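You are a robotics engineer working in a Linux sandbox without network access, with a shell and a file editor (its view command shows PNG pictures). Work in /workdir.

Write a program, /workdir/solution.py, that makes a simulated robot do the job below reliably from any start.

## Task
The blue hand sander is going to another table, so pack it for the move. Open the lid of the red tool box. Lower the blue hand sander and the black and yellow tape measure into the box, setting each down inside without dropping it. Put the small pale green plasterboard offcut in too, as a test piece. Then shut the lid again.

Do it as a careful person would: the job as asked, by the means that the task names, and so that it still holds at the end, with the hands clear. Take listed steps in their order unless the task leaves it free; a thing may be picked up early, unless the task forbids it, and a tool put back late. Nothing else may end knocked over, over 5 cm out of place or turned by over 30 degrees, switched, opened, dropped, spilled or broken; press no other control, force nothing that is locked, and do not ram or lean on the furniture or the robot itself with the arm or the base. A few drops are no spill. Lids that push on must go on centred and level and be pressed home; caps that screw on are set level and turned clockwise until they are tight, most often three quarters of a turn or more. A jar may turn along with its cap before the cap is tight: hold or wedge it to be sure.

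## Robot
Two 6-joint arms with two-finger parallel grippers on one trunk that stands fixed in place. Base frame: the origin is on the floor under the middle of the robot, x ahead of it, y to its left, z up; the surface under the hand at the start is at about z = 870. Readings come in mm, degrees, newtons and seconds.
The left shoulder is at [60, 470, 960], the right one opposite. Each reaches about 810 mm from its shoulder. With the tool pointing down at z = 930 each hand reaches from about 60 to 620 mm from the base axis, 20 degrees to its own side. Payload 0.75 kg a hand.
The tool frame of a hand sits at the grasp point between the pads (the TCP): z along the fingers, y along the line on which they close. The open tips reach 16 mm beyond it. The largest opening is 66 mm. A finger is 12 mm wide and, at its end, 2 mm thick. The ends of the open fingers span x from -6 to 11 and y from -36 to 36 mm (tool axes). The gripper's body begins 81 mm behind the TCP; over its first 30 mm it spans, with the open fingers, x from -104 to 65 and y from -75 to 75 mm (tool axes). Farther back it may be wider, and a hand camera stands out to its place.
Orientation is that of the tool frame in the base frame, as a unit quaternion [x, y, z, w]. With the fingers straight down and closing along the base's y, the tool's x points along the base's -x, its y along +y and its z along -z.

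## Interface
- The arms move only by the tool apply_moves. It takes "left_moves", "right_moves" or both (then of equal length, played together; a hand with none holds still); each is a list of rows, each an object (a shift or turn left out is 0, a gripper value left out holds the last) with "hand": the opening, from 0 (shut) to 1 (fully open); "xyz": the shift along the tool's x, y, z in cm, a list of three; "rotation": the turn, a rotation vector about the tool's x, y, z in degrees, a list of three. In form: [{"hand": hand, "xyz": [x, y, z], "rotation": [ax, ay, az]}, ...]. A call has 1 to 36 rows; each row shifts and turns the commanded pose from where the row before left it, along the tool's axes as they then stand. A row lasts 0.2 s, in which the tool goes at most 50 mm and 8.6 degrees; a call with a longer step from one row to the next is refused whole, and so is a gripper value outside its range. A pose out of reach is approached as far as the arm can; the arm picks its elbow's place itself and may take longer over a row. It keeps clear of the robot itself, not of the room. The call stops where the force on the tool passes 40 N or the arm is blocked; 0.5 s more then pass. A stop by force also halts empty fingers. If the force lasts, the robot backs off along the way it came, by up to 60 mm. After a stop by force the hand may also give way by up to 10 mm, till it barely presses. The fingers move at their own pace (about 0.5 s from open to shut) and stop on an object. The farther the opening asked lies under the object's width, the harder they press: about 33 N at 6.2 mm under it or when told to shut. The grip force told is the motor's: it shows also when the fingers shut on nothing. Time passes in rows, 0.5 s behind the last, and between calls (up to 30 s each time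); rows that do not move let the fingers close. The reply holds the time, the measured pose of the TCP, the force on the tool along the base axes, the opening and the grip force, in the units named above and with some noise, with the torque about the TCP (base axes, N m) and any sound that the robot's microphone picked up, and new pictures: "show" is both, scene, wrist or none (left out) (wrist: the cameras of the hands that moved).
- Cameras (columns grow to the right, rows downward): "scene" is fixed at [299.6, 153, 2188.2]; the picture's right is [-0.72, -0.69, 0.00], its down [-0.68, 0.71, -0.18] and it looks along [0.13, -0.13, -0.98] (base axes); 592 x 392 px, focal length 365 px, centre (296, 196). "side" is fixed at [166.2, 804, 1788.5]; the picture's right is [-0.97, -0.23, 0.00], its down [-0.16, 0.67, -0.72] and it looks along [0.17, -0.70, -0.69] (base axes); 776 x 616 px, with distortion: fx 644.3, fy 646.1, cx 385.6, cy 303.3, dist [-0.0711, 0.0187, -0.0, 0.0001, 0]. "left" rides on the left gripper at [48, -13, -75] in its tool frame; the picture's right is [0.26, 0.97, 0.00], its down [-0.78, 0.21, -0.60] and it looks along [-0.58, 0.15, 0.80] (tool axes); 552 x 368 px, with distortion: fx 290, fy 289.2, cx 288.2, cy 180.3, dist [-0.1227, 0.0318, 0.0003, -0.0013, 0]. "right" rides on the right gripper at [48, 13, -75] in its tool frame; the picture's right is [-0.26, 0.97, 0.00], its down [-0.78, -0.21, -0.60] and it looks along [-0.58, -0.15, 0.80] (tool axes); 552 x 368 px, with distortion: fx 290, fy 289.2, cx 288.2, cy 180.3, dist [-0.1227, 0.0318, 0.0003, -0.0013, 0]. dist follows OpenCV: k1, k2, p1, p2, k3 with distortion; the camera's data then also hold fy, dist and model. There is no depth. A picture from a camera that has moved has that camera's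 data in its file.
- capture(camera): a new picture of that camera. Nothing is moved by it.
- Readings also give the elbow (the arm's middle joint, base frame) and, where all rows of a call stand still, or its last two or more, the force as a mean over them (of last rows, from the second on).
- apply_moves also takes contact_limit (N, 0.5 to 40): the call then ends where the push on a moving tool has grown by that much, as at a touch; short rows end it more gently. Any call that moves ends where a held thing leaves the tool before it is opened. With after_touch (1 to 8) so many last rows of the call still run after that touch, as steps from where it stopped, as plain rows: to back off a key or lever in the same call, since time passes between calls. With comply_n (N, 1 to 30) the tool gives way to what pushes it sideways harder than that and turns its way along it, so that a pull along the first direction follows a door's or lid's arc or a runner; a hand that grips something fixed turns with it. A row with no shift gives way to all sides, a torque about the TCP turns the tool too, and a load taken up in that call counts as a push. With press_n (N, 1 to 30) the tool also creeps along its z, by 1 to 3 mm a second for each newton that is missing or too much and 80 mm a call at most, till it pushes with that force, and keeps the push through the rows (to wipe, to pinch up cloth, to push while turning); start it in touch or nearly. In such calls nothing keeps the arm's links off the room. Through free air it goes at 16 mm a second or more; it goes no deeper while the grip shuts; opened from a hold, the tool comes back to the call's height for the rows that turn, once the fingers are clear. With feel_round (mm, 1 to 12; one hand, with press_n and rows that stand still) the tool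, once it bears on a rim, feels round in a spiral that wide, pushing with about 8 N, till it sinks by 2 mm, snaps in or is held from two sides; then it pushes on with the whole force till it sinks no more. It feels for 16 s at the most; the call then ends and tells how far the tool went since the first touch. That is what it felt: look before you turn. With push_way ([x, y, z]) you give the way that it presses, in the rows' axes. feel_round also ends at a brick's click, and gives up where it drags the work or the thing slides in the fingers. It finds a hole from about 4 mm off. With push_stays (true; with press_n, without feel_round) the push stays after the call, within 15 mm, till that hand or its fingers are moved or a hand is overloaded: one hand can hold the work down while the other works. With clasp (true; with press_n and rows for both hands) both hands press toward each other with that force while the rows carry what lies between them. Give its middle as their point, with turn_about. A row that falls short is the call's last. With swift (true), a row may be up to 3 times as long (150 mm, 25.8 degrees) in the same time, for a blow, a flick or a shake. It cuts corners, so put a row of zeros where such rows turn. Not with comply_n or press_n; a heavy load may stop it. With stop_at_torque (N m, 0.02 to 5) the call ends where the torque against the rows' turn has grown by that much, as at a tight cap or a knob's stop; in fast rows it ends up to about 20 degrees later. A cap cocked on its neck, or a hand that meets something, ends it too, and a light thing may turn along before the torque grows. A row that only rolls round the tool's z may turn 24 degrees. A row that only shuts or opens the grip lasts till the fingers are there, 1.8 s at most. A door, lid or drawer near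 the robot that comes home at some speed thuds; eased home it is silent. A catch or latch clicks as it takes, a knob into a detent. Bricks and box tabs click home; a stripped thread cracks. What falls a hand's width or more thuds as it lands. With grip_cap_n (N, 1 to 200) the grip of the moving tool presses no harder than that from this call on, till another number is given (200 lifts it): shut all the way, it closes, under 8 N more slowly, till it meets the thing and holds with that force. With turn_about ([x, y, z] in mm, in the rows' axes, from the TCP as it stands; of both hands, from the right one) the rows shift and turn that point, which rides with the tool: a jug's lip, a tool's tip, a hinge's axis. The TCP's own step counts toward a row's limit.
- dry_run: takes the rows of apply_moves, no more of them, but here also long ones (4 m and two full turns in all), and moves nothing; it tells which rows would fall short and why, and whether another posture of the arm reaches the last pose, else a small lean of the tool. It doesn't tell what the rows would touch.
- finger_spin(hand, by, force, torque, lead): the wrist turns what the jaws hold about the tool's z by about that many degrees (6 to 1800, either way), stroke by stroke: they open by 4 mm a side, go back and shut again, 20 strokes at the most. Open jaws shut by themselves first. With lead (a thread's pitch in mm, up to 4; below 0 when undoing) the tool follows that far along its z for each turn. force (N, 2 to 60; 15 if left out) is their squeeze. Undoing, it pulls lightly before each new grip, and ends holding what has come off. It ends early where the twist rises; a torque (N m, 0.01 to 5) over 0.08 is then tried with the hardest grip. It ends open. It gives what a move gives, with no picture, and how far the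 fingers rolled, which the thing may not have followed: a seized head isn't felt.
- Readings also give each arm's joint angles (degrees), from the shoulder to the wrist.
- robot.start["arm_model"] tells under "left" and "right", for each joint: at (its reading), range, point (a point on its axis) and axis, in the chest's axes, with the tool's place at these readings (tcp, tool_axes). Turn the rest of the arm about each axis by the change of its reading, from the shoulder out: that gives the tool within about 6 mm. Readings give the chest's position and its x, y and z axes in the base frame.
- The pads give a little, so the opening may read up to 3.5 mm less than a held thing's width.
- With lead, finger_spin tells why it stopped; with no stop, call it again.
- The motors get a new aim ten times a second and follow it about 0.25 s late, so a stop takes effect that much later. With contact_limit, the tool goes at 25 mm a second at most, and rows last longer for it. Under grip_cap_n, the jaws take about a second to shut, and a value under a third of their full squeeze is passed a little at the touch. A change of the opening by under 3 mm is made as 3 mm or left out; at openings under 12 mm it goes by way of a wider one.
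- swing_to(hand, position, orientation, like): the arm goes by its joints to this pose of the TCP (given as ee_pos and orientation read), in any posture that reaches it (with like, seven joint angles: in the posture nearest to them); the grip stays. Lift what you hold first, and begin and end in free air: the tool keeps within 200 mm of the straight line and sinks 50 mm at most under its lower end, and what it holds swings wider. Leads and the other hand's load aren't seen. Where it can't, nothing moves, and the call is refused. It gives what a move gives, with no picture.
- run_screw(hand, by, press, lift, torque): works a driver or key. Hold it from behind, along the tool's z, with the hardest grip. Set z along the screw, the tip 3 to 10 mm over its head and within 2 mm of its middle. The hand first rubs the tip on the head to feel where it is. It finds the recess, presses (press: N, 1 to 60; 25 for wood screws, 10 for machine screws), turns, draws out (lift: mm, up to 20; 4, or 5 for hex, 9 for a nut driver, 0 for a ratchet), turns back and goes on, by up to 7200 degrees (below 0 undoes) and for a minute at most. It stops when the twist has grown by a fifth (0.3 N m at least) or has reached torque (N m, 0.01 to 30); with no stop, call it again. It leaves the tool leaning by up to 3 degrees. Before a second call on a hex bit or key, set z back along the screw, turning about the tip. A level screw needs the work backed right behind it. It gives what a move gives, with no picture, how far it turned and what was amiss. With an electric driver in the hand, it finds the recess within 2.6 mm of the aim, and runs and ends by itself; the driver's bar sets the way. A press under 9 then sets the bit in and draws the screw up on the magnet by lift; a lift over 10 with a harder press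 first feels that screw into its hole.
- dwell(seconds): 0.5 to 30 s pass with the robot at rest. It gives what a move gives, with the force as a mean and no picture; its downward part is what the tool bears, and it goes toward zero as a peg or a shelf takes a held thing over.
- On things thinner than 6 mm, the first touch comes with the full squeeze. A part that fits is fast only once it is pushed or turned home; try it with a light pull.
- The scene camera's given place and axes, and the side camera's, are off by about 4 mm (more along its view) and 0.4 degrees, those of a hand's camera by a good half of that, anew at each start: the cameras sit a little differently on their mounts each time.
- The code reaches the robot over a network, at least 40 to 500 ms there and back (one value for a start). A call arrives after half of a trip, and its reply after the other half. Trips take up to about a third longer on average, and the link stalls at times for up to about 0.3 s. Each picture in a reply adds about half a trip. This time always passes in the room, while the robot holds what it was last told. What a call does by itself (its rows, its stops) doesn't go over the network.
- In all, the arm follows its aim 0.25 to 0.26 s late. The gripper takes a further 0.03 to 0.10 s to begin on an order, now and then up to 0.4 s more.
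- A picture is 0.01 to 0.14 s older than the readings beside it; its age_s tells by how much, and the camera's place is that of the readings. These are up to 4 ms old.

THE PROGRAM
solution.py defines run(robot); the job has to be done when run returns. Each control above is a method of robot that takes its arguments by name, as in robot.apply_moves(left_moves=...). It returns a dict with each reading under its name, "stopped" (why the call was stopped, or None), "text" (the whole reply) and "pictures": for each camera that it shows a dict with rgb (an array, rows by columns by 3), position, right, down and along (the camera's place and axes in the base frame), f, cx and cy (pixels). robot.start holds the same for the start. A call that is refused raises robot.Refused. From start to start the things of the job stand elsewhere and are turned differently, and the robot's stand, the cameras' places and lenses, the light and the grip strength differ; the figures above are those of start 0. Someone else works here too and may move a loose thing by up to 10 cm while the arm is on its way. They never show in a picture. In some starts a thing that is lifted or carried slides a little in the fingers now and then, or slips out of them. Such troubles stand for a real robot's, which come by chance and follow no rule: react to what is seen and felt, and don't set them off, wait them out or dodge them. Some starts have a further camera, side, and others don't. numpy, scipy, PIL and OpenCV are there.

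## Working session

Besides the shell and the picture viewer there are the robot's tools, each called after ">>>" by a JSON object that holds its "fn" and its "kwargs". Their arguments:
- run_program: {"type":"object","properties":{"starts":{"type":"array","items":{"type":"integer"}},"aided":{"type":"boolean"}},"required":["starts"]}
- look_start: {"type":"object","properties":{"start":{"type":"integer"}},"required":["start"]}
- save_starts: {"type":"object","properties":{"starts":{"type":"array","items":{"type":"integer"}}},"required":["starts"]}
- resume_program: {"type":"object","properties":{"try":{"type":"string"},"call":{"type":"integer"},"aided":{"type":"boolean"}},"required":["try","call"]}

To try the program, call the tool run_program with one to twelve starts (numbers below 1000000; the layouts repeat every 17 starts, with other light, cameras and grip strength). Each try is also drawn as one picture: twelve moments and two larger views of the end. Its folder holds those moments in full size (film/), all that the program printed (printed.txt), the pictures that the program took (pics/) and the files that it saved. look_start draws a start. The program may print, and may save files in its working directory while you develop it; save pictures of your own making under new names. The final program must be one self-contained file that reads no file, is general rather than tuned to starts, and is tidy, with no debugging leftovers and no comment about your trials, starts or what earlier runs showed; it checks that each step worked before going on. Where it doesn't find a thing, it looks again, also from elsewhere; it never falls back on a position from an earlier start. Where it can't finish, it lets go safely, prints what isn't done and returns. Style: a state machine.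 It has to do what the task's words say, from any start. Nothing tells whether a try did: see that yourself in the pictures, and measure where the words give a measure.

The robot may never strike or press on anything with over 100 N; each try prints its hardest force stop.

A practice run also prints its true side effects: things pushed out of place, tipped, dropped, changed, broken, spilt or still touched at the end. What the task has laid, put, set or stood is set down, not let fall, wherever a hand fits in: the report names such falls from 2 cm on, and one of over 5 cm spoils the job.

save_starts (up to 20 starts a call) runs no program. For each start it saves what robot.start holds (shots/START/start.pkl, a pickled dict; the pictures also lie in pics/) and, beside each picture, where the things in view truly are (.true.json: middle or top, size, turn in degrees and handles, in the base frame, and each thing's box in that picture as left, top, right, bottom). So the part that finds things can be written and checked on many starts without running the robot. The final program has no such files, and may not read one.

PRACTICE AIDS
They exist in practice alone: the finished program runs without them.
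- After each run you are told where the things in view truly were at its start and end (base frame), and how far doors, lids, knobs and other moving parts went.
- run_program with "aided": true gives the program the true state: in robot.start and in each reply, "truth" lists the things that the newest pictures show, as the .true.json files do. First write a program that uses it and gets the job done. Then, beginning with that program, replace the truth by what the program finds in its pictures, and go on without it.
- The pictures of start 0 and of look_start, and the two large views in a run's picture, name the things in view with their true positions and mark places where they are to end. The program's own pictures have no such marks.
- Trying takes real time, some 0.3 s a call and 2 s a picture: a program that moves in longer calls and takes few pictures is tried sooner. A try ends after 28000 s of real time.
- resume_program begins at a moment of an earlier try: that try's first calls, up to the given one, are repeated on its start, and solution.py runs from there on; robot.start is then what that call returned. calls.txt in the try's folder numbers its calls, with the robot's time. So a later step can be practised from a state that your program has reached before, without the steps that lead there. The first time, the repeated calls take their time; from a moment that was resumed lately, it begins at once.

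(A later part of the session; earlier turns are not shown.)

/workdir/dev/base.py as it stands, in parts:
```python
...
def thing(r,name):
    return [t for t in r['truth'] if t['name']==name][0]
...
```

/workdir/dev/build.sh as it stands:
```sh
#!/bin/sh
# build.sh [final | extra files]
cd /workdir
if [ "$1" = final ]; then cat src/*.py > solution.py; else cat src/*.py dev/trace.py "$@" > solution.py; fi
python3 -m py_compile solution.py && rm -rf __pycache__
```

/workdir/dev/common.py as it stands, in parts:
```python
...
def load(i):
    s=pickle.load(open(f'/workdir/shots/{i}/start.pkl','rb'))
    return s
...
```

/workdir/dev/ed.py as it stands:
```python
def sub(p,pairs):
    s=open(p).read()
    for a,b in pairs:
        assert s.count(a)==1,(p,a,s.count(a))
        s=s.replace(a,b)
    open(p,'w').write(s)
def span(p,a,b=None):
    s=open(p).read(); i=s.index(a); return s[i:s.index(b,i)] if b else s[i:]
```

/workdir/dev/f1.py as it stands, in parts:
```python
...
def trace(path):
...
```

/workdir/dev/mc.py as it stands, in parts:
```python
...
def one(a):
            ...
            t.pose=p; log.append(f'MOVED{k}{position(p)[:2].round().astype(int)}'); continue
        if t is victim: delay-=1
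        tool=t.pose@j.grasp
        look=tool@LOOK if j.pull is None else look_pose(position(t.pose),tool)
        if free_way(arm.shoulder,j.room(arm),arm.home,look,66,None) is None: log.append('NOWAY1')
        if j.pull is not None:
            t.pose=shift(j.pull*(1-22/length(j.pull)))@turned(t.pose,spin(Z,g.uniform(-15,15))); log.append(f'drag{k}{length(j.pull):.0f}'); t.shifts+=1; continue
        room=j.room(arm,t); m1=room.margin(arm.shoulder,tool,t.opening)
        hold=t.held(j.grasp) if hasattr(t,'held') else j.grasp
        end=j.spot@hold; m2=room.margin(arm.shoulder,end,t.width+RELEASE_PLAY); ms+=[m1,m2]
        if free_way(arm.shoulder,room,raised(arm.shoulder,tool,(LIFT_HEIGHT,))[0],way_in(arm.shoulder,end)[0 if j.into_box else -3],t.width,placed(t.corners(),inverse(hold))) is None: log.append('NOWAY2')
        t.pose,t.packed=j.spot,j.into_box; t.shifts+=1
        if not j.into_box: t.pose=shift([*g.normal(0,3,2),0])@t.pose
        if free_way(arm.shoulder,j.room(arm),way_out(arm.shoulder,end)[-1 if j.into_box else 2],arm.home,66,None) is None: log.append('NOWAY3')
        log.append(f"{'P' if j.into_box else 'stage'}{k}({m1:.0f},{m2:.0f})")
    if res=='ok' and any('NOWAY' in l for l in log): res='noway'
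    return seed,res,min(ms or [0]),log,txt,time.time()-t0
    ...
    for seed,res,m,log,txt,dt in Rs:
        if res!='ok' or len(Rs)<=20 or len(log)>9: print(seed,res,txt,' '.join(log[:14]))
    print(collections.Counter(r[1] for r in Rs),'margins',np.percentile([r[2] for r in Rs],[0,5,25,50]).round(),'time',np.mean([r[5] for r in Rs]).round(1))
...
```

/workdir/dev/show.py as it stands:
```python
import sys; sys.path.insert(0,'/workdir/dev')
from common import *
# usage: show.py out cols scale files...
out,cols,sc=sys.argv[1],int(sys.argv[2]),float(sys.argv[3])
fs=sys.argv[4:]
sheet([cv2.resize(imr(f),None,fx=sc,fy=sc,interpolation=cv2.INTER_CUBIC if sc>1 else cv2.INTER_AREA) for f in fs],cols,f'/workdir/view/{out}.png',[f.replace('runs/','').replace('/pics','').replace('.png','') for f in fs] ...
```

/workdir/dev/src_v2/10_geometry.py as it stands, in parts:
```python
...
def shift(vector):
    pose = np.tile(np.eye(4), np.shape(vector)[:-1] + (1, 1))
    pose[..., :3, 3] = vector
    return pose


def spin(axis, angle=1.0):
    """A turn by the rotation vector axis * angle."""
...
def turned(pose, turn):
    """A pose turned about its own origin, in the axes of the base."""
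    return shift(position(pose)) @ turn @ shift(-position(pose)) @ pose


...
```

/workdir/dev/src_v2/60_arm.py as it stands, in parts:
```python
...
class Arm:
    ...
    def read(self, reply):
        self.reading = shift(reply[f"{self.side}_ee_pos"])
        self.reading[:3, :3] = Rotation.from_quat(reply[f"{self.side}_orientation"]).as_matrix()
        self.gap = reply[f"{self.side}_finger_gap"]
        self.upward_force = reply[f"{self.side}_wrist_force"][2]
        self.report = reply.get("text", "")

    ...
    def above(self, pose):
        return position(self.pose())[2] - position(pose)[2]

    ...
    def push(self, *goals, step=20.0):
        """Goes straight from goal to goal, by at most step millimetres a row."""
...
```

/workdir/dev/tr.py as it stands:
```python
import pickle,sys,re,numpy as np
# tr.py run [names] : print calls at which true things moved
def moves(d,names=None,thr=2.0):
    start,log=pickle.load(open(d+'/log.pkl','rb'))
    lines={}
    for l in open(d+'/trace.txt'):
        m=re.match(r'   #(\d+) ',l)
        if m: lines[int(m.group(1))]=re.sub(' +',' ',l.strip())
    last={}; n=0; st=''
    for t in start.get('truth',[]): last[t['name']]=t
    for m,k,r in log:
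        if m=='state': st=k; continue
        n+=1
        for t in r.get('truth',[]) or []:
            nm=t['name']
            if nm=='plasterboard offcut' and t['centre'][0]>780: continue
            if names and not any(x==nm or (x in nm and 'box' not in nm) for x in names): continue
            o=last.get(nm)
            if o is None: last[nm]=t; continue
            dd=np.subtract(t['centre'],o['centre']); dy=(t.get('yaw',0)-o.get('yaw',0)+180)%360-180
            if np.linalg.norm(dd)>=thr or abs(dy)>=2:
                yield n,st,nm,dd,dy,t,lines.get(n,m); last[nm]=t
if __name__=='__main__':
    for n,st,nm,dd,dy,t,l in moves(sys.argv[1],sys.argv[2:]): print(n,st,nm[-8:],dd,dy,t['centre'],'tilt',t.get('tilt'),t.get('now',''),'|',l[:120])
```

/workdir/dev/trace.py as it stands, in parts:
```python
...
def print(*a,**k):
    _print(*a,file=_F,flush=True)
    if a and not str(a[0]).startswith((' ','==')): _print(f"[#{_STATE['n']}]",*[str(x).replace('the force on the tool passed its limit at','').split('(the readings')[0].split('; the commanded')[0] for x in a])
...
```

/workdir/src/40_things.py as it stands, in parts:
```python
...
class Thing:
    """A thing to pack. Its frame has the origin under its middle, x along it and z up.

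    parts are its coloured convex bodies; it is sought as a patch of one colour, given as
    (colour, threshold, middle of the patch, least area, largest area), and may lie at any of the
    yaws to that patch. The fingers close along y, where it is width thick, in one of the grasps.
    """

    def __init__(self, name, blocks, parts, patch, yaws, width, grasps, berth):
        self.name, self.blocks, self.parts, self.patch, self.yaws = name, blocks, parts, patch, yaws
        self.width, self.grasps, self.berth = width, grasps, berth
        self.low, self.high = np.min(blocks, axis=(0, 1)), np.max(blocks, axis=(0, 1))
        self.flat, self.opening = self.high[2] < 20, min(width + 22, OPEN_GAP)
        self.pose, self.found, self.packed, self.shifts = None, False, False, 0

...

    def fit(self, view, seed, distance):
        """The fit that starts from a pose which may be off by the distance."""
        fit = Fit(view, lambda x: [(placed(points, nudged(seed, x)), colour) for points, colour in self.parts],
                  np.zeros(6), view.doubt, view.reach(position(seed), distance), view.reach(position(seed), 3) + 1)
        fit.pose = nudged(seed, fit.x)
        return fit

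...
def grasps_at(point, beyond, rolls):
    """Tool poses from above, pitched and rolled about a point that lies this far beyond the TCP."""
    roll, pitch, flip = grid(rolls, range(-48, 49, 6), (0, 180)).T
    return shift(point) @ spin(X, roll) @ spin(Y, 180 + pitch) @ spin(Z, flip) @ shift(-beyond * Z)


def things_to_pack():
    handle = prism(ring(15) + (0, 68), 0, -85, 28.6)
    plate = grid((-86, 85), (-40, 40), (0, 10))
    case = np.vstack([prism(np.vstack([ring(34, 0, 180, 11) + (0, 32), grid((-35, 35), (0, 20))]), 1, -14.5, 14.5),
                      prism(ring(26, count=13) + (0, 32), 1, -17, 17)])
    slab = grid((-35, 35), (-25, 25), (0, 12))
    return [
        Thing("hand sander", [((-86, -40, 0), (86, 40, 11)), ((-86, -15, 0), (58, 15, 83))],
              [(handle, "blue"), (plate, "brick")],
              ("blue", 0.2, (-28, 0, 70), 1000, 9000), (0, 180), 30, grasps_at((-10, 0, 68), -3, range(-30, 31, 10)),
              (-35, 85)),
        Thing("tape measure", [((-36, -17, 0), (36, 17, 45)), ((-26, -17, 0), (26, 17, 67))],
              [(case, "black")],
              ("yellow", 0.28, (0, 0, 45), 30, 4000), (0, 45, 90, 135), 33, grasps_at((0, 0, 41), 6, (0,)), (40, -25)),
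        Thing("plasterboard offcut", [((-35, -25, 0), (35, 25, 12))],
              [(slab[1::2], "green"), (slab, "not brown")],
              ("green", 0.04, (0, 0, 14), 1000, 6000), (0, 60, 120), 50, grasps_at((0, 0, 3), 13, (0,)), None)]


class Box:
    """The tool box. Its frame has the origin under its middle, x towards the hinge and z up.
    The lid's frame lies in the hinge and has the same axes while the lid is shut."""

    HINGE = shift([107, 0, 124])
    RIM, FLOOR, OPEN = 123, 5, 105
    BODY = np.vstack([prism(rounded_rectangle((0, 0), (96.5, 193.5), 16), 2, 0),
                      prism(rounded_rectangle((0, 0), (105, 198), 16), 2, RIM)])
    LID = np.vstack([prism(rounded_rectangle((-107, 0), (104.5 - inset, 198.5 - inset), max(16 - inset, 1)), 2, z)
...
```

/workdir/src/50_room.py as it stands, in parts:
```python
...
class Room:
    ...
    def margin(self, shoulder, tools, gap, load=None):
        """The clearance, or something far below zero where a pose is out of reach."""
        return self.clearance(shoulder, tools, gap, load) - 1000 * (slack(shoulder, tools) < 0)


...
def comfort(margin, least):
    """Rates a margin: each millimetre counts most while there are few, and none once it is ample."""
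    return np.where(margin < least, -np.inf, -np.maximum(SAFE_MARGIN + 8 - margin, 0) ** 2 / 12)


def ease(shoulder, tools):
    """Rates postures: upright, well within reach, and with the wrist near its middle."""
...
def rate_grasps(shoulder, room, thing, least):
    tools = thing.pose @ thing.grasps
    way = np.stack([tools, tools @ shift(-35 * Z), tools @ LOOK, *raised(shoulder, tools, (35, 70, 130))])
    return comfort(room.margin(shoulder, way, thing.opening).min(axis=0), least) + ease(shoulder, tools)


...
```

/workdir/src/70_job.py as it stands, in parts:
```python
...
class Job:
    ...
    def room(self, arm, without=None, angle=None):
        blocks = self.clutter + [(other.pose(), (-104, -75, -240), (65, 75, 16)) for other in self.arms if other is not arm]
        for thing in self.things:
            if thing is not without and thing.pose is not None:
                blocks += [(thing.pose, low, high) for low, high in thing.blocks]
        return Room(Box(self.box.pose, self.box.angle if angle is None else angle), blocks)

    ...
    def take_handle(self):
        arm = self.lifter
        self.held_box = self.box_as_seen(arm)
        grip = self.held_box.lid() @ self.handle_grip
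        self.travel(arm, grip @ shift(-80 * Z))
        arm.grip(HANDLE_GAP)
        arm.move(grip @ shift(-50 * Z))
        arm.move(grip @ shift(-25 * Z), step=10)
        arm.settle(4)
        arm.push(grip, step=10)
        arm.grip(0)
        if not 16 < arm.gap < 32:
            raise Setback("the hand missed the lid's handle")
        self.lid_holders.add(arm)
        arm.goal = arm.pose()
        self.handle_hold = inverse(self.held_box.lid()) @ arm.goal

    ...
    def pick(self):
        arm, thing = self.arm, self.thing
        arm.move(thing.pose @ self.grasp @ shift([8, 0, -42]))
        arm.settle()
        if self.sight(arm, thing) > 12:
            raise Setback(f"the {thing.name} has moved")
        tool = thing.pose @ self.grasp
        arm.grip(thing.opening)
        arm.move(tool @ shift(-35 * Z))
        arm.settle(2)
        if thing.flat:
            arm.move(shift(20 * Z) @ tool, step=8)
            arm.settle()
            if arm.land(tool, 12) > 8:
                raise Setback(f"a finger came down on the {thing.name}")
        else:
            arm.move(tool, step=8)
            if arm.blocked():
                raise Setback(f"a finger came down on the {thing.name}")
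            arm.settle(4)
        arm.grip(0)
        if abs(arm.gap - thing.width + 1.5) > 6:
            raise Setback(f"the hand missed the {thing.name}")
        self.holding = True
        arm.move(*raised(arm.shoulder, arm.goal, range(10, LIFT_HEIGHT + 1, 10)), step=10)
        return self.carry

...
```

```bash
cd /workdir/dev && python3 - <<'E'
from ed import *
T='/workdir/src/40_things.py'; R='/workdir/src/50_room.py'; J='/workdir/src/70_job.py'
sub(T,[('''    yaws to that patch. The fingers close along y, where it is width thick, in one of the grasps.
''','''    yaws to that patch. The fingers close along y, where it is width thick, in one of the grasps;
    unless it is round there, they square it up. Its berth is its place in the box, if it has one.
'''),
('def __init__(self, name, blocks, parts, patch, yaws, width, grasps, berth):','def __init__(self, name, blocks, parts, patch, yaws, width, grasps, berth=None, is_round=False):'),
('self.width, self.grasps, self.berth = width, grasps, berth','self.width, self.grasps, self.berth, self.is_round = width, grasps, berth, is_round'),
('''    def fit(self, view, seed, distance):
''','''    def tipping(self, grasp):
        """By how much the closing fingers tip it about its x."""
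        return 0 if self.is_round else np.degrees(np.arctan(grasp[..., 2, 1] / grasp[..., 1, 1]))

    def fit(self, view, seed, distance):
'''),
(span(T,'        Thing("hand sander"','class Box'),'''        Thing("hand sander", [((-86, -40, 0), (86, 40, 11)), ((-86, -15, 0), (58, 15, 83))],
              [(handle, "blue"), (plate, "brick")], ("blue", 0.2, (-28, 0, 70), 1000, 9000), (0, 180),
              30, grasps_at((-10, 0, 68), -3, range(-30, 31, 10)), berth=(-35, 85), is_round=True),
        Thing("tape measure", [((-36, -17, 0), (36, 17, 45)), ((-26, -17, 0), (26, 17, 67))],
              [(case, "black")], ("yellow", 0.28, (0, 0, 45), 30, 4000), (0, 45, 90, 135),
              33, grasps_at((0, 0, 41), 6, range(-20, 21, 10)), berth=(40, -25)),
        Thing("plasterboard offcut", [((-35, -25, 0), (35, 25, 12))],
              [(slab[1::2], "green"), (slab, "not brown")], ("green", 0.04, (0, 0, 14), 1000, 6000), (0, 60, 120),
              50, grasps_at((0, 0, 3), 13, (0,)))]


''')])
sub(R,[('''    return comfort(room.margin(shoulder, way, thing.opening).min(axis=0), least) + ease(shoulder, tools)
''','''    margin = room.margin(shoulder, way, thing.opening).min(axis=0)
    return comfort(margin, least) + ease(shoulder, tools) - 2.5 * np.abs(thing.tipping(thing.grasps))
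''')])
sub(J,[('''        self.holding = True
''','''        self.holding, self.grasp = True, turned(self.grasp, spin(X, -thing.tipping(self.grasp)))
''')])
sub('/workdir/dev/mc.py',[("hold=t.held(j.grasp) if hasattr(t,'held') else j.grasp","hold=j.grasp"),("""{k}({m1:.0f},{m2:.0f})")""","""{k}({m1:.0f},{m2:.0f}{',tip' if t.tipping(j.grasp) and abs(t.tipping(j.grasp))>1 else ''})")"""),("len(log)>9:","len(log)>8 or m<10 or 'tip' in ''.join(log):")])
E
python3 - <<'E'
import sys; sys.path.insert(0,'/workdir/dev')
from lib import *
t=things_to_pack()[1]
for g in t.grasps[[0,1,40,41,150,151]]: print(t.tipping(g), turned(g,spin(X,-t.tipping(g)))[:3,1])
E
time python3 mc.py rmov "[2,6,27,30]"; (python3 mc.py rnd "range(100,260)" > /tmp/mc_rnd.txt; python3 mc.py mov "range(0,136)" > /tmp/mc_mov.txt) > /dev/null 2>&1 &
```

```text
-19.999999999999996 [ 0.  1. -0.]
-20.000000000000004 [ 0. -1.  0.]
-9.999999999999998 [ 0.  1. -0.]
-10.000000000000002 [ 0. -1.  0.]
19.999999999999996 [0. 1. 0.]
19.999999999999996 [ 0. -1. -0.]
2 ok box [ 381. -111.] -9 [454. 329.] 54 [ 394. -460.] 125 [ 660. -304.] -81 MOVEDo[ 725 -337] drago100 drago100 open Ps(117,18) Pt(64,22) Po(42,12) shut
6 ok box [436. -99.] -18 [483. 207.] -8 [ 345. -328.] 156 [ 675. -470.] 67 MOVEDt[ 350 -405] stageo(22,22) stageo(80,80) open Ps(16,13) Pt(33,20) Po(78,12) shut
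27 ok box [361. -87.] -8 [497. 294.] 65 [ 518. -316.] 109 [ 638. -333.] 97 MOVEDt[ 556 -365] staget(35,86) drago80 open Ps(113,18) Pt(76,22) Po(47,22) shut
30 ok box [ 397. -102.] -4 [444. 260.] -128 [ 529. -419.] 172 [ 694. -364.] -92 drago60 drago80 open MOVEDs[392 283] Ps(117,18) Pt(31,22) Po(43,12) shut
Counter({'ok': 4}) margins [12. 12. 12. 12.] time 24.3
Counter({'drag': 5, 'open': 4, 'shut': 4, 'stageo': 2, 'staget': 1})
real	0m55.110s
user	1m24.679s
sys	0m10.709s
```

```bash
cd /workdir/dev && cat > x3.py <<'E'
_old_things=things_to_pack
def things_to_pack():
    ts=_old_things(); ts[1].grasps=grasps_at((0,0,41),6,(-20,20)); return ts
E
./build.sh dev/x3.py
```

```text
(no output)
```

>>> {"fn": "run_program", "kwargs": {"starts": [24,15], "aided": true}}

```text
start 24: the program ran to its end; ended at 408 s after 253 calls; force stops 0; side effects: none; picture: runs/016_start24/film.png
truly, at the start (base frame, mm): fitter's tool box lid middle [372.0, -100.0, 1037.0], turned to -0.0 degrees (shut 0.0, open 105.0); hand sander middle [359.0, 277.0, 911.0], turned 45.0 degrees; fitter's tool box middle [373.0, -100.0, 931.0], turned -89.0 degrees; tape measure middle [293.0, -348.0, 903.0], turned 26.0 degrees; plasterboard offcut middle [650.0, -468.0, 880.0], turned 27.0 degrees; steel pipe middle [477.0, 472.0, 902.0], turned -90.0 degrees
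truly, at the end (base frame, mm): fitter's tool box lid middle [376.0, -106.0, 1037.0], turned to -0.0 degrees (shut 0.0, open 105.0); hand sander middle [342.0, -18.0, 915.0], turned -91.0 degrees; fitter's tool box middle [377.0, -106.0, 931.0], turned -91.0 degrees; tape measure middle [400.0, -139.0, 907.0], turned 44.0 degrees; plasterboard offcut middle [350.0, -223.0, 880.0], turned 44.0 degrees; steel pipe middle [477.0, 472.0, 902.0], turned -90.0 degrees
truly, parts that move: fitter's tool box lid turns from 0 (shut) to 105 (open) degrees: -0 at the start, -0 to 105 on the way, -0 at the end
[#253] done: the sander, the tape measure and the offcut are in the box, and its lid is shut
pick set_down pick set_down raise_lid pick set_down pick set_down pick set_down take_open_lid finish t=407.4

start 15: the program ran to its end; ended at 348 s after 210 calls; force stops 0; side effects: none; picture: runs/016_start15/film.png
truly, at the start (base frame, mm): fitter's tool box lid middle [379.0, 0.0, 1037.0], turned to -0.0 degrees (shut 0.0, open 105.0); hand sander middle [466.0, 328.0, 911.0], turned 75.0 degrees; fitter's tool box middle [380.0, 0.0, 931.0], turned -101.0 degrees; tape measure middle [357.0, -301.0, 903.0], turned -163.0 degrees; plasterboard offcut middle [592.0, -334.0, 880.0], turned -178.0 degrees; steel pipe middle [527.0, 522.0, 902.0], turned -90.0 degrees
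truly, at the end (base frame, mm): fitter's tool box lid middle [389.0, 7.0, 1037.0], turned to -0.0 degrees (shut 0.0, open 105.0); hand sander middle [371.0, 98.0, 915.0], turned 83.0 degrees; fitter's tool box middle [390.0, 7.0, 931.0], turned -98.0 degrees; tape measure middle [425.0, -31.0, 907.0], turned -128.0 degrees; plasterboard offcut middle [363.0, -106.0, 880.0], turned -143.0 degrees; steel pipe middle [527.0, 522.0, 902.0], turned -90.0 degrees
truly, parts that move: fitter's tool box lid turns from 0 (shut) to 105 (open) degrees: -0 at the start, -0 to 105 on the way, -0 at the end
[#178] lower_lid: the hand missed the lid's handle
[#210] done: the sander, the tape measure and the offcut are in the box, and its lid is shut
raise_lid pick set_down pick set_down pick set_down take_open_lid recover finish t=347.3
```

```bash
cd /workdir/dev && grep -v "^   #" ../runs/016_start24/trace.txt | head -50 | cut -c1-150; grep -n "grip<pick" ../runs/016_start24/trace.txt ../runs/016_start15/trace.txt | cut -c1-150; python3 tr.py ../runs/016_start24 tape | cut -c1-150 | head -20;  sed -n '/== lower_lid/,/== ease_shut/p' ../runs/016_start15/trace.txt | cut -c1-150
```

```text
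== survey #0
  #1 box True [370. -89. 870.] 0.8 0 q0.99 m118 x[-1.7 -0.4  0.   0.   0.  -0.4  0.9]
   hand sander True [357. 291. 870.] 44.6 False
   tape measure True [ 288. -337.  870.] 22.8 False
   plasterboard offcut True [ 647. -457.  870.] 27.5 False
== calibrate #1
  calibrated left [-5.5  2.7 -3.5] [ 0.   0.   0.   3.8  1.8 -0.8] q0.85 m166 x[ -4.  -34.1  18.1  -4.3   3.7   5.    0. ]
  calibrated right [-6.7 11.4 -3.8] [ 0.   0.  -0.   0.1 -1.2  0.4] q0.88 m171 x[ -1.6 -19.3  -0.9  -0.9   0.8   0.3   0. ]
== decide #7
  move tape measure False 5.0 tilt 23 joints [ 11.  -5. 127.  28.  53. -26.] spot [ 410. -460.  870.] -30.0
== approach #7
  #9 sight 3.1310392729433234 [ 288. -339.  868.] 25.9 q0.63 m42 x[ 0.8 -1.8 -2.5 -0.  -1.   3.1]
== pick #9
  #11 sight 0.44230477767436516 [ 288. -338.  867.] 25.5 q0.66 m46 x[ 0.7  0.2 -0.1  0.  -0.8 -0.4]
== carry #19
  #20 box True [370. -89. 870.] 0.7 0 q0.98 m115 x[-0.1  0.2 -0.   0.   0.  -0.1  0.8]
== set_down #21
== survey #34
  #36 box True [370. -89. 870.] 0.7 0 q0.99 m118 x[-0.2 -0.3 -0.   0.   0.  -0.   0.7]
   hand sander True [357. 291. 870.] 44.7 False
   tape measure True [ 413. -467.  870.] -1.4 False
   plasterboard offcut True [ 647. -457.  870.] 27.3 False
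== decide #36
  move plasterboard offcut False 5.0 tilt 12 joints [ -2.  57.  40.   6.  72. -31.] spot [ 440. -580.  870.] 0.0
== approach #36
  #38 sight 3.6757075693250014 [ 644. -458.  871.] 27.5 q0.92 m110 x[-3.3 -1.8  1.1 -1.   1.2  0.2]
== pick #38
  #40 sight 0.8297102558085966 [ 644. -458.  871.] 27.5 q0.96 m118 x[-0.5  0.6 -0.3 -0.9  0.9 -0. ]
== carry #54
  #55 box True [370. -89. 870.] 0.8 0 q0.99 m118 x[-0.2 -0.2  0.   0.   0.   0.   0.9]
== set_down #56
== survey #69
  #71 box True [370. -89. 870.] 0.7 0 q0.99 m118 x[-0.  -0.1 -0.   0.   0.  -0.   0.7]
   hand sander True [357. 291. 870.] 44.6 False
   tape measure True [ 413. -467.  870.] 178.6 False
   plasterboard offcut True [ 442. -577.  870.] -1.5 False
== decide #71
== raise_lid #71
  #76 seen ('[372. -90. 872.] 0.7', np.float64(-1.2)) q0.89 m173 x[-2.4 -2.2  1.9 -0.4  1.2 -0.1  2.8]
== prop_lid #88
  #89 box True [370. -90. 870.] 0.7 23.1 q0.94 m74 x[-0.7 -1.  -0.  -0.   0.  -0.   1.4]
  #99 box True [369. -91. 870.] 0.6 25.5 q0.98 m112 x[-0.5 -1.1  0.   0.   0.  -0.1  2.4]
== swing_open #99
== survey #109
  #111 box True [372. -94. 870.] -1.0 105 q0.80 m104 x[ 1.2 -0.1 -0.   0.   0.   0.   0. ]
   hand sander True [357. 291. 870.] 44.7 False
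   tape measure True [ 413. -467.  870.] 178.9 False
   plasterboard offcut True [ 442. -577.  870.] -1.5 False
== decide #111
  move hand sander True 13.0 tilt 6 joints [-36.  13. 100.   7.  66. -83.] spot [-35.  85.   5.] -90.0
../runs/016_start24/trace.txt:21:   #12 t27 r grip<pick n2 p[ 278. -359.  950.] e[-1.4  1.7 -1.1] r0.3 lag3.4 g55.0 F[ 0 -2  6]
../runs/016_start24/trace.txt:27:   #18 t33 r grip<pick n2 p[ 289. -342.  914.] e[ 0.6 -0.9  0.1] r0.4 lag3.7 g32.6 F[ 1 -4 10]
../runs/016_start24/trace.txt:60:   #41 t68 r grip<pick n2 p[ 628. -468.  926.] e[ 0.3 -0.4 -0.7] r0.1 lag-1.6 g66.0 F[-21   1  -2]
../runs/016_start24/trace.txt:72:   #53 t79 r grip<pick n2 p[ 647. -459.  888.] e[ 1.8 -0.1  0.6] r0.6 lag-1.3 g48.8 F[-10   0   2]
../runs/016_start24/trace.txt:153:   #116 t193 l grip<pick n2 p[336. 271. 973.] e[-0.7  0.1 -0.7] r0.4 lag2.7 g51.9 F[ 3 -4  7]
../runs/016_start24/trace.txt:156:   #119 t197 l grip<pick n2 p[345. 280. 931.] e[ 0.7  0.3 -0.9] r0.1 lag3.4 g26.0 F[ 3 -4 10]
../runs/016_start24/trace.txt:195:   #148 t242 r grip<pick n2 p[ 400. -448.  954.] e[-0.1  0.  -1.9] r0.6 lag3.4 g55.0 F[-3  0  2]
../runs/016_start24/trace.txt:198:   #151 t246 r grip<pick n2 p[ 414. -463.  917.] e[ 1.7 -1.   0.5] r0.5 lag4.9 g33.0 F[-1  2  8]
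../runs/016_start24/trace.txt:236:   #179 t290 r grip<pick n2 p[ 443. -582.  924.] e[-0.6 -0.4 -2.3] r0.6 lag3.6 g65.8 F[0 1 6]
../runs/016_start24/trace.txt:249:   #192 t301 r grip<pick n2 p[ 444. -583.  882.] e[ 0.  -1.7  0.1] r0.4 lag2.9 g48.8 F[ 7 -3  9]
../runs/016_start15/trace.txt:68:   #51 t105 l grip<pick n2 p[470. 322. 978.] e[-1.1 -0.6 -0.2] r0.5 lag3.7 g52.0 F[4 0 6]
../runs/016_start15/trace.txt:71:   #54 t108 l grip<pick n2 p[468. 314. 934.] e[-0.6 -0.7 -2. ] r0.3 lag3.1 g26.0 F[ 1 -1  6]
../runs/016_start15/trace.txt:109:   #82 t150 r grip<pick n2 p[ 332. -297.  948.] e[ 1.3  0.4 -1. ] r0.4 lag-0.8 g55.2 F[-7 -8 -1]
../runs/016_start15/trace.txt:112:   #85 t154 r grip<pick n2 p[ 359. -302.  916.] e[ 1.8 -0.3  0.7] r0.3 lag4.2 g31.6 F[ 0  2 10]
../runs/016_start15/trace.txt:156:   #119 t200 r grip<pick n2 p[ 592. -341.  930.] e[ 2.3  0.1 -0.1] r0.5 lag-1.8 g65.6 F[-8  0  0]
../runs/016_start15/trace.txt:169:   #132 t211 r grip<pick n2 p[ 599. -339.  890.] e[-0.   0.   0.3] r0.1 lag-1.2 g48.8 F[-19  -4   0]
18 pick  measure [2. 1. 3.] -3.0 [295.0, -347.0, 906.0] tilt 15  | #18 t33 r grip<pick n2 p[ 289. -342. 914.] e[ 0.6 -0.9 0.1] r0.4 lag3.7 g32.6 F[ 1 
19 pick  measure [-2.  0. 65.] 0.0 [293.0, -347.0, 971.0] tilt 15  | #19 t35 r pick n7 p[ 287. -341. 979.] e[-0.9 -0.6 -4.4] r1.1 lag-9.1 g32.6 F[ 3 1
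21 carry  measure [ 124. -128.   -6.] -25.0 [417.0, -475.0, 965.0] tilt 5  | #21 t39 r travel<carry n14 p[ 409. -463. 974.] e[ 0.4 -0.9 -2.4] r0.3 lag
22 set_down  measure [  0.   0. -18.] 0.0 [417.0, -475.0, 947.0] tilt 5  | #22 t40 r set_down n2 p[ 409. -463. 957.] e[ 0.1 -1. 0.4] r0.2 lag3.0 g32.6
23 set_down  measure [ -2.   0. -25.] 0.0 [415.0, -475.0, 922.0] tilt 5  | #23 t42 r land<set_down n4 p[ 407. -463. 932.] e[-1.5 -1. 1.1] r0.2 lag3.8 
24 set_down  measure [ 1.  0. -3.] 0.0 [416.0, -475.0, 919.0] tilt 5  | #24 t43 r land<set_down n1 p[ 408. -463. 928.] e[-0.5 -1.1 1. ] r0.2 lag3.7 g3
25 set_down  measure [ 0.  0. -3.] 0.0 [416.0, -475.0, 916.0] tilt 5  | #25 t44 r land<set_down n1 p[ 408. -463. 925.] e[-0.3 -1.1 1. ] r0.2 lag3.7 g3
26 set_down  measure [ 0.  0. -3.] 0.0 [416.0, -475.0, 913.0] tilt 5  | #26 t44 r land<set_down n1 p[ 408. -463. 922.] e[-0.3 -0.9 0.8] r0.2 lag3.5 g3
27 set_down  measure [ 1.  0. -4.] 0.0 [417.0, -475.0, 909.0] tilt 5  | #27 t45 r land<set_down n1 p[ 409. -463. 918.] e[-0.1 -0.9 -0.2] r0.2 lag2.4 g
28 set_down  measure [-1.  0. -3.] 0.0 [416.0, -475.0, 906.0] tilt 5  | #28 t46 r land<set_down n1 p[ 409. -463. 915.] e[-0.2 -0.9 -0.1] r0.2 lag2.5 g
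30 set_down  measure [ 1.  0. -2.] 1.0 [417.0, -475.0, 904.0] tilt 3  | #30 t48 r land<set_down n1 p[ 410. -463. 913.] e[ 1.1 -1. 3.8] r0.6 lag6.3 g32
32 set_down  measure [ 0. -2. -1.] 0.0 [417.0, -477.0, 903.0] tilt 1  | #32 t50 r grip<set_down n2 p[ 410. -464. 913.] e[-0.2 -0.8 -0.1] r0.3 lag2.5 g
151 pick  measure [ 0. -3.  3.] 1.0 [417.0, -480.0, 906.0] tilt 12  | #151 t246 r grip<pick n2 p[ 414. -463. 917.] e[ 1.7 -1. 0.5] r0.5 lag4.9 g33.0 F
152 pick  measure [-3.  0. 65.] 1.0 [414.0, -480.0, 971.0] tilt 12  | #152 t248 r pick n7 p[ 410. -463. 982.] e[-2.2 -0.9 -4.4] r0.8 lag-14.4 g32.8 F[
154 carry  measure [-16. 338.  94.] 44.0 [398.0, -142.0, 1065.0] tilt 7  | #154 t256 r travel<carry n36 p[ 394. -130. 1077.] e[-0.8 -1. -4.8] r1.1 lag
157 set_down  measure [  1.   3. -22.] 0.0 [399.0, -139.0, 1043.0] tilt 7  | #157 t258 r set_down n3 p[ 394. -127. 1055.] e[ 0.1 1.6 -6.6] r1.1 lag-19
158 set_down  measure [-1. -1.  5.] 0.0 [398.0, -140.0, 1048.0] tilt 7  | #158 t259 r settle<set_down n1 p[ 393. -128. 1060.] e[-1.2 0.5 -2. ] r0.3 la
159 set_down  measure [  1.  -1. -36.] 0.0 [399.0, -141.0, 1012.0] tilt 7  | #159 t260 r set_down n4 p[ 394. -129. 1023.] e[ 0. -0.2 1.5] r0.2 lag-19.
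160 set_down  measure [  0.   0. -64.] -1.0 [399.0, -141.0, 948.0] tilt 8  | #160 t262 r set_down n6 p[ 394. -128. 960.] e[-0.1 0.3 -1.6] r0.6 lag1.5 
161 set_down  measure [  0.  -1. -23.] 0.0 [399.0, -142.0, 925.0] tilt 7  | #161 t264 r land<set_down n4 p[ 394. -129. 936.] e[ 0.2 -0.6 0.8] r0.3 lag
== lower_lid #166
   #167 t276 l turn_on_finger<lower_lid n11 p[ 354.  203. 1048.] e[-0.9 -0.2 -5.3] r0.9 lag0.9 g50.4 F[ 3 -2  5]
   #168 t276 l settle<turn_on_finger n1 p[ 353.  203. 1049.] e[-1.1 -0.1 -4.7] r1.2 lag-8.1 g50.4 F[ 2 -4 -5]
   #169 t277 l settle<turn_on_finger n1 p[ 355.  203. 1051.] e[ 0.1 -0.8 -2.8] r0.9 lag-10.5 g50.4 F[  2 -12  -9]
   #170 t281 r travel<view_of_lid n18 p[ 310. -197. 1224.] e[ 0.6  3.  -2.4] r0.4 lag-2.2 g66.0 F[ -8 -10 -13]
  #171 seen ('[391.  -0. 874.] -9.1', np.float64(19.7)) q0.76 m153 x[1.3 2.2 4.6 0.6 0.3 1.  2.7]
   #172 t284 r travel<take_handle n10 p[ 416. -104. 1153.] e[ 2.   0.8 -2.3] r0.7 lag1.9 g66.0 F[2 2 6]
   #173 t286 r grip<take_handle n2 p[ 416. -103. 1152.] e[ 2.4  0.9 -3.3] r0.5 lag0.9 g56.0 F[-2  0  3]
   #174 t286 r take_handle<lower_lid n2 p[ 413.  -81. 1135.] e[-0.5 -0.4 -1.6] r0.7 lag2.5 g56.0 F[2 0 6]
   #175 t288 r take_handle<lower_lid n3 p[ 414.  -63. 1115.] e[ 0.4 -1.1 -5.1] r0.9 lag-3.6 g56.0 F[-13  -9  -7]
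   #176 t288 r settle<take_handle n1 p[ 414.  -60. 1118.] e[ 0.4  1.6 -2.3] r0.3 lag-6.4 g56.0 F[-6 -6 -3]
   #177 t290 r take_handle<lower_lid n3 p[ 414.  -42. 1113.] e[ 0.7 -0.2  8.4] r1.0 lag-3.3 g56.0 F[-14 -12  -7]
   #178 t291 r grip<take_handle n2 p[ 413.  -40. 1115.] e[ 0.3  1.8 10.5] r1.3 lag-1.2 g0.0 F[-3 -2  2]
lower_lid: the hand missed the lid's handle
== recover #178
   #179 t292 l wait<recover n2 p[ 354.  203. 1052.] e[-0.5 -0.1 -1.5] r0.7 lag-9.2 g50.4 F[ 0 -7 -7]
   #180 t293 r wait<recover n2 p[ 414.  -40. 1115.] e[ 0.5  1.8 10.5] r1.3 lag-1.2 g0.0 F[-3 -3  2]
   #181 t294 r grip<recover n2 p[ 414.  -41. 1115.] e[0.8 1.6 9.9] r1.3 lag-1.8 g56.0 F[-9 -5 -3]
   #182 t297 r back_off<recover n9 p[ 415.  -69. 1123.] e[ 1.   0.  -3.4] r0.7 lag-16.7 g56.0 F[15 11  4]
   #183 t299 r grip<recover n2 p[ 415.  -69. 1123.] e[ 1.1  0.  -3.6] r0.7 lag-16.9 g66.0 F[6 4 4]
   #184 t304 r travel<recover n26 p[ 301. -470. 1159.] e[0.5 0.3 0.2] r0.0 lag-1.6 g66.0 F[10  2  8]
   #185 t306 l grip<recover n2 p[ 354.  204. 1053.] e[-0.4  0.3 -0.6] r0.7 lag-8.3 g50.4 F[ 0 -5 -6]
  #186 box True [390.   2. 870.] -8.3 22.2 q0.85 m112 x[ 2.2  2.3  0.2 -0.  -0.   0.8  1.2]
== lower_lid #186
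   #187 t306 l turn_on_finger<lower_lid n1 p[ 354.  207. 1052.] e[-0.4  1.8 -1.8] r0.4 lag-9.8 g50.8 F[-2  4 -8]
   #188 t311 r travel<view_of_lid n18 p[ 314. -196. 1226.] e[ 1.4  2.2 -1.1] r0.6 lag-0.9 g66.0 F[ -8 -10 -15]
  #189 seen ('[393.   0. 874.] -8.3', np.float64(19.8)) q0.76 m151 x[ 0.1 -0.1  4.1  0.4  0.6  0.1  2.8]
   #190 t314 r travel<take_handle n10 p[ 419. -104. 1153.] e[ 1.6 -0.3 -2.1] r0.9 lag2.0 g66.0 F[1 0 6]
   #191 t315 r grip<take_handle n2 p[ 420. -103. 1151.] e[ 2.7  0.6 -4.2] r0.9 lag-0.1 g56.0 F[-7 -4 -1]
   #192 t316 r take_handle<lower_lid n2 p[ 417.  -80. 1134.] e[ 0.7  0.1 -1.8] r0.2 lag2.7 g56.0 F[3 1 6]
   #193 t317 r take_handle<lower_lid n3 p[ 417.  -63. 1117.] e[ 0.9 -1.6 -3.1] r1.0 lag-0.6 g56.0 F[-7 -6 -2]
   #194 t318 r take_handle<lower_lid n3 p[ 417.  -42. 1109.] e[1.4 0.1 4.1] r0.6 lag-3.6 g56.0 F[-13 -12  -6]
   #195 t319 r grip<take_handle n2 p[ 416.  -40. 1109.] e[0.5 1.4 4.1] r0.4 lag-3.6 g22.0 F[-1 -5  6]
== ease_shut #195
```

```bash
cd /workdir/dev && cat > hg.py <<'E'
import re,glob,sys,pickle,numpy as np
for d in sorted(glob.glob(sys.argv[1])):
    L=open(d+'/trace.txt').read().split('\n'); log=[x for x in pickle.load(open(d+'/log.pkl','rb'))[1] if x[0]!='state']
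    def ang(n):
        for m,k,r in log[n-1::-1]:
            for t in r.get('truth') or []:
                if 'lid' in t['name']: return t['now']
    out=d[-11:]
    for i,l in enumerate(L):
        if ' seen ' in l: seen=l
        if 'grip<take_handle' in l and 'take_handle<' in L[i-1] and 'travel' not in L[i-1]:
            n=int(re.search(r'#(\d+)',l).group(1)); ns=int(re.search(r'#(\d+)',seen).group(1))
            e=re.search(r' e(\[.*?\])',L[i-1]).group(1); g=re.search(r' g([\d.]+)',l).group(1)
            a=re.search(r'float64\((.*?)\)',seen).group(1); z=re.search(r"(\d+)\.\]",seen).group(1)
            out+=f" | {l.split()[2]} seen {a} z{z} true {ang(ns)}>{ang(n-1)}>{ang(n)} e{re.sub(' +',' ',e)} g{g}"
    print(out)
E
python3 hg.py '../runs/01[346]*'; ls ../runs/016_start15/pics | tail -12
```

```text
013_start17 | r seen -1.0 z872 true -0.0>-0.0>-0.0 e[-0.2 -1.2 2. ] g22.0 | r seen 16.7 z871 true 16.7>16.1>16.1 e[-0.3 -1.4 0.5] g22.0
013_start18
013_start19 | r seen 22.6 z871 true 21.7>22.3>22.4 e[ 2.1 -0.8 1.7] g22.2
013_start20 | l seen 1.2 z868 true -0.0>-0.0>-0.0 e[-1.2 -1.4 1.1] g22.1 | l seen 19.5 z873 true 20.3>20.0>20.5 e[ 0.8 -0.1 2.6] g21.8
013_start30 | r seen -0.2 z870 true -0.0>-0.0>-0.0 e[1.6 0. 3.5] g22.1 | r seen 22.4 z871 true 21.4>21.2>21.0 e[ 0.8 -1.1 0.7] g22.4
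013_start33
014_start21 | r seen -1.2 z872 true -0.0>-0.0>-0.0 e[0.9 0.6 5.6] g22.2 | r seen 22.5 z872 true 22.5>22.6>22.6 e[ 0.1 -0.8 2.3] g22.2
014_start22 | r seen -1.2 z872 true -0.0>-0.0>-0.0 e[-1.7 2. 7.7] g22.3 | r seen 20.7 z870 true 21.3>22.1>22.2 e[-0.9 -2. 8.6] g22.3
014_start23 | r seen -1.1 z872 true -0.0>-0.0>-0.0 e[-0. 1.4 3.9] g22.1 | r seen 21.2 z871 true 21.5>22.0>22.0 e[ 1.1 -1.6 4.3] g22.1
014_start24 | r seen -1.1 z872 true -0.0>-0.0>-0.0 e[ 0.3 -1.8 1.8] g22.0
014_start25 | l seen 1.4 z868 true -0.0>-0.0>-0.0 e[0.3 0.4 2.2] g22.4 | l seen 22.2 z873 true 22.3>22.5>22.4 e[-1.3 0.9 1.7] g22.4
014_start26 | r seen -1.2 z872 true -0.0>-0.0>-0.0 e[-0.7 0.2 1.7] g22.0 | r seen 21.1 z871 true 21.6>21.5>21.4 e[0.3 0.8 0.1] g22.0
014_start27 | r seen -0.9 z872 true -0.0>-0.0>-0.0 e[-0. -1. 2.5] g22.1 | r seen 21.4 z870 true 19.5>19.8>19.8 e[ 0.7 -1.1 1. ] g22.1
014_start28 | r seen 0.0 z870 true -0.0>-0.0>-0.0 e[ 1.5 -0.5 0.4] g22.3 | r seen 23.3 z871 true 22.4>23.0>23.0 e[ 0.6 -0.7 -0.6] g22.3
014_start29 | l seen 0.2 z870 true -0.0>-0.0>-0.0 e[-0.2 -1.4 5. ] g22.2 | l seen 23.1 z873 true 23.6>23.2>22.9 e[1.9 2.4 3.7] g22.0
014_start31 | r seen 0.1 z870 true -0.0>-0.0>-0.0 e[2.1 0.6 0.5] g22.0 | r seen 19.5 z872 true 20.0>20.5>20.5 e[ 0.7 -2.2 -1.9] g22.0
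014_start32 | r seen -1.4 z872 true -0.0>-0.0>-0.0 e[ 0.1 -0.1 0.8] g22.1 | r seen 20.5 z872 true 20.2>20.7>20.8 e[-0.8 -0.4 0.2] g21.9
014_start33 | r seen -1.4 z872 true -0.0>-0.0>-0.0 e[1. 1.6 8.5] g22.0 | r seen 20.9 z871 true 21.5>21.8>21.9 e[-0.4 -1.8 6.7] g22.0
016_start15 | r seen -1.1 z872 true -0.0>-0.0>-0.0 e[ 0.7 -0.7 0.4] g22.0 | r seen 19.7 z874 true 20.9>21.1>21.1 e[ 0.7 -0.2 8.4] g0.0 | r seen 19.8 z874 true 21.3>21.7>21.7 e[1.4 0.1 4.1] g22.0
016_start24 | r seen -1.2 z872 true -0.0>-0.0>-0.0 e[ 0.9 -0.7 1.6] g22.0 | r seen 23.1 z870 true 22.4>22.8>22.9 e[-0.2 -1.1 2.6] g22.0
179_scene.json
179_scene.png
182_scene.json
182_scene.png
197_right.json
197_right.png
214_scene.json
214_scene.png
217_right.json
217_right.png
240_scene.json
240_scene.png
```

```bash
cd /workdir/dev && ls ../runs/016_start15/pics | grep png | tr '\n' ' '; ls ../runs/016_start15/film; python3 show.py h 2 1.3 ../runs/016_start15/fit171.png ../runs/016_start15/fit189.png; cat ../runs/016_start15/calls.txt | sed -n 190,210p | cut -c1-150
```

```text
000_left.png 000_right.png 000_scene.png 000_side.png 001_scene.png 004_left.png 008_right.png 017_right.png 033_scene.png 043_scene.png 058_scene.png 059_side.png 062_left.png 064_left.png 071_scene.png 074_left.png 075_scene.png 095_scene.png 096_side.png 098_right.png 100_right.png 107_scene.png 109_right.png 110_scene.png 132_scene.png 133_side.png 135_right.png 137_right.png 140_right.png 158_scene.png 160_right.png 161_scene.png 179_scene.png 182_scene.png 197_right.png 214_scene.png 217_right.png 240_scene.png 00_0s.png
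01_23s.png
02_53s.png
03_67s.png
04_94s.png
05_118s.png
06_142s.png
07_171s.png
08_211s.png
09_248s.png
10_306s.png
11_348s.png
190 313.6 s apply_moves
191 314.8 s apply_moves
192 315.8 s apply_moves
193 317.0 s apply_moves
194 318.2 s apply_moves
195 319.4 s apply_moves
196 320.6 s apply_moves
197 322.8 s apply_moves
198 323.9 s apply_moves
199 325.1 s apply_moves
200 326.5 s apply_moves
201 327.5 s apply_moves
202 328.3 s apply_moves
203 329.1 s apply_moves
204 330.2 s apply_moves
205 331.7 s apply_moves
206 336.7 s apply_moves
207 338.1 s apply_moves
208 346.0 s apply_moves
209 347.3 s apply_moves
210 347.4 s capture
```

View /workdir/view/h.png

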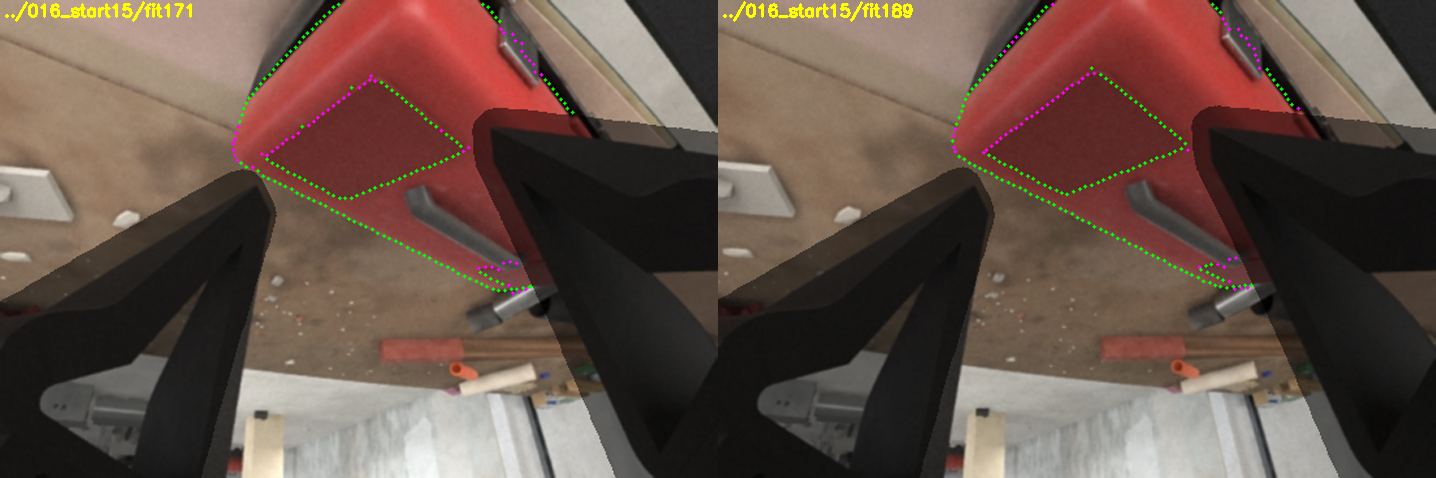

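```bash
cd /workdir/dev && python3 - <<'E'
from ed import *
J='/workdir/src/70_job.py'
sub(J,[('''        arm.push(grip, step=10)
''','''        arm.push(grip, step=10)
        arm.push(shift(-max(arm.above(grip) + 2, 0) * Z) @ grip)
''')])
E
./build.sh; cat /tmp/mc_rnd.txt
```

```text
(no output)
```

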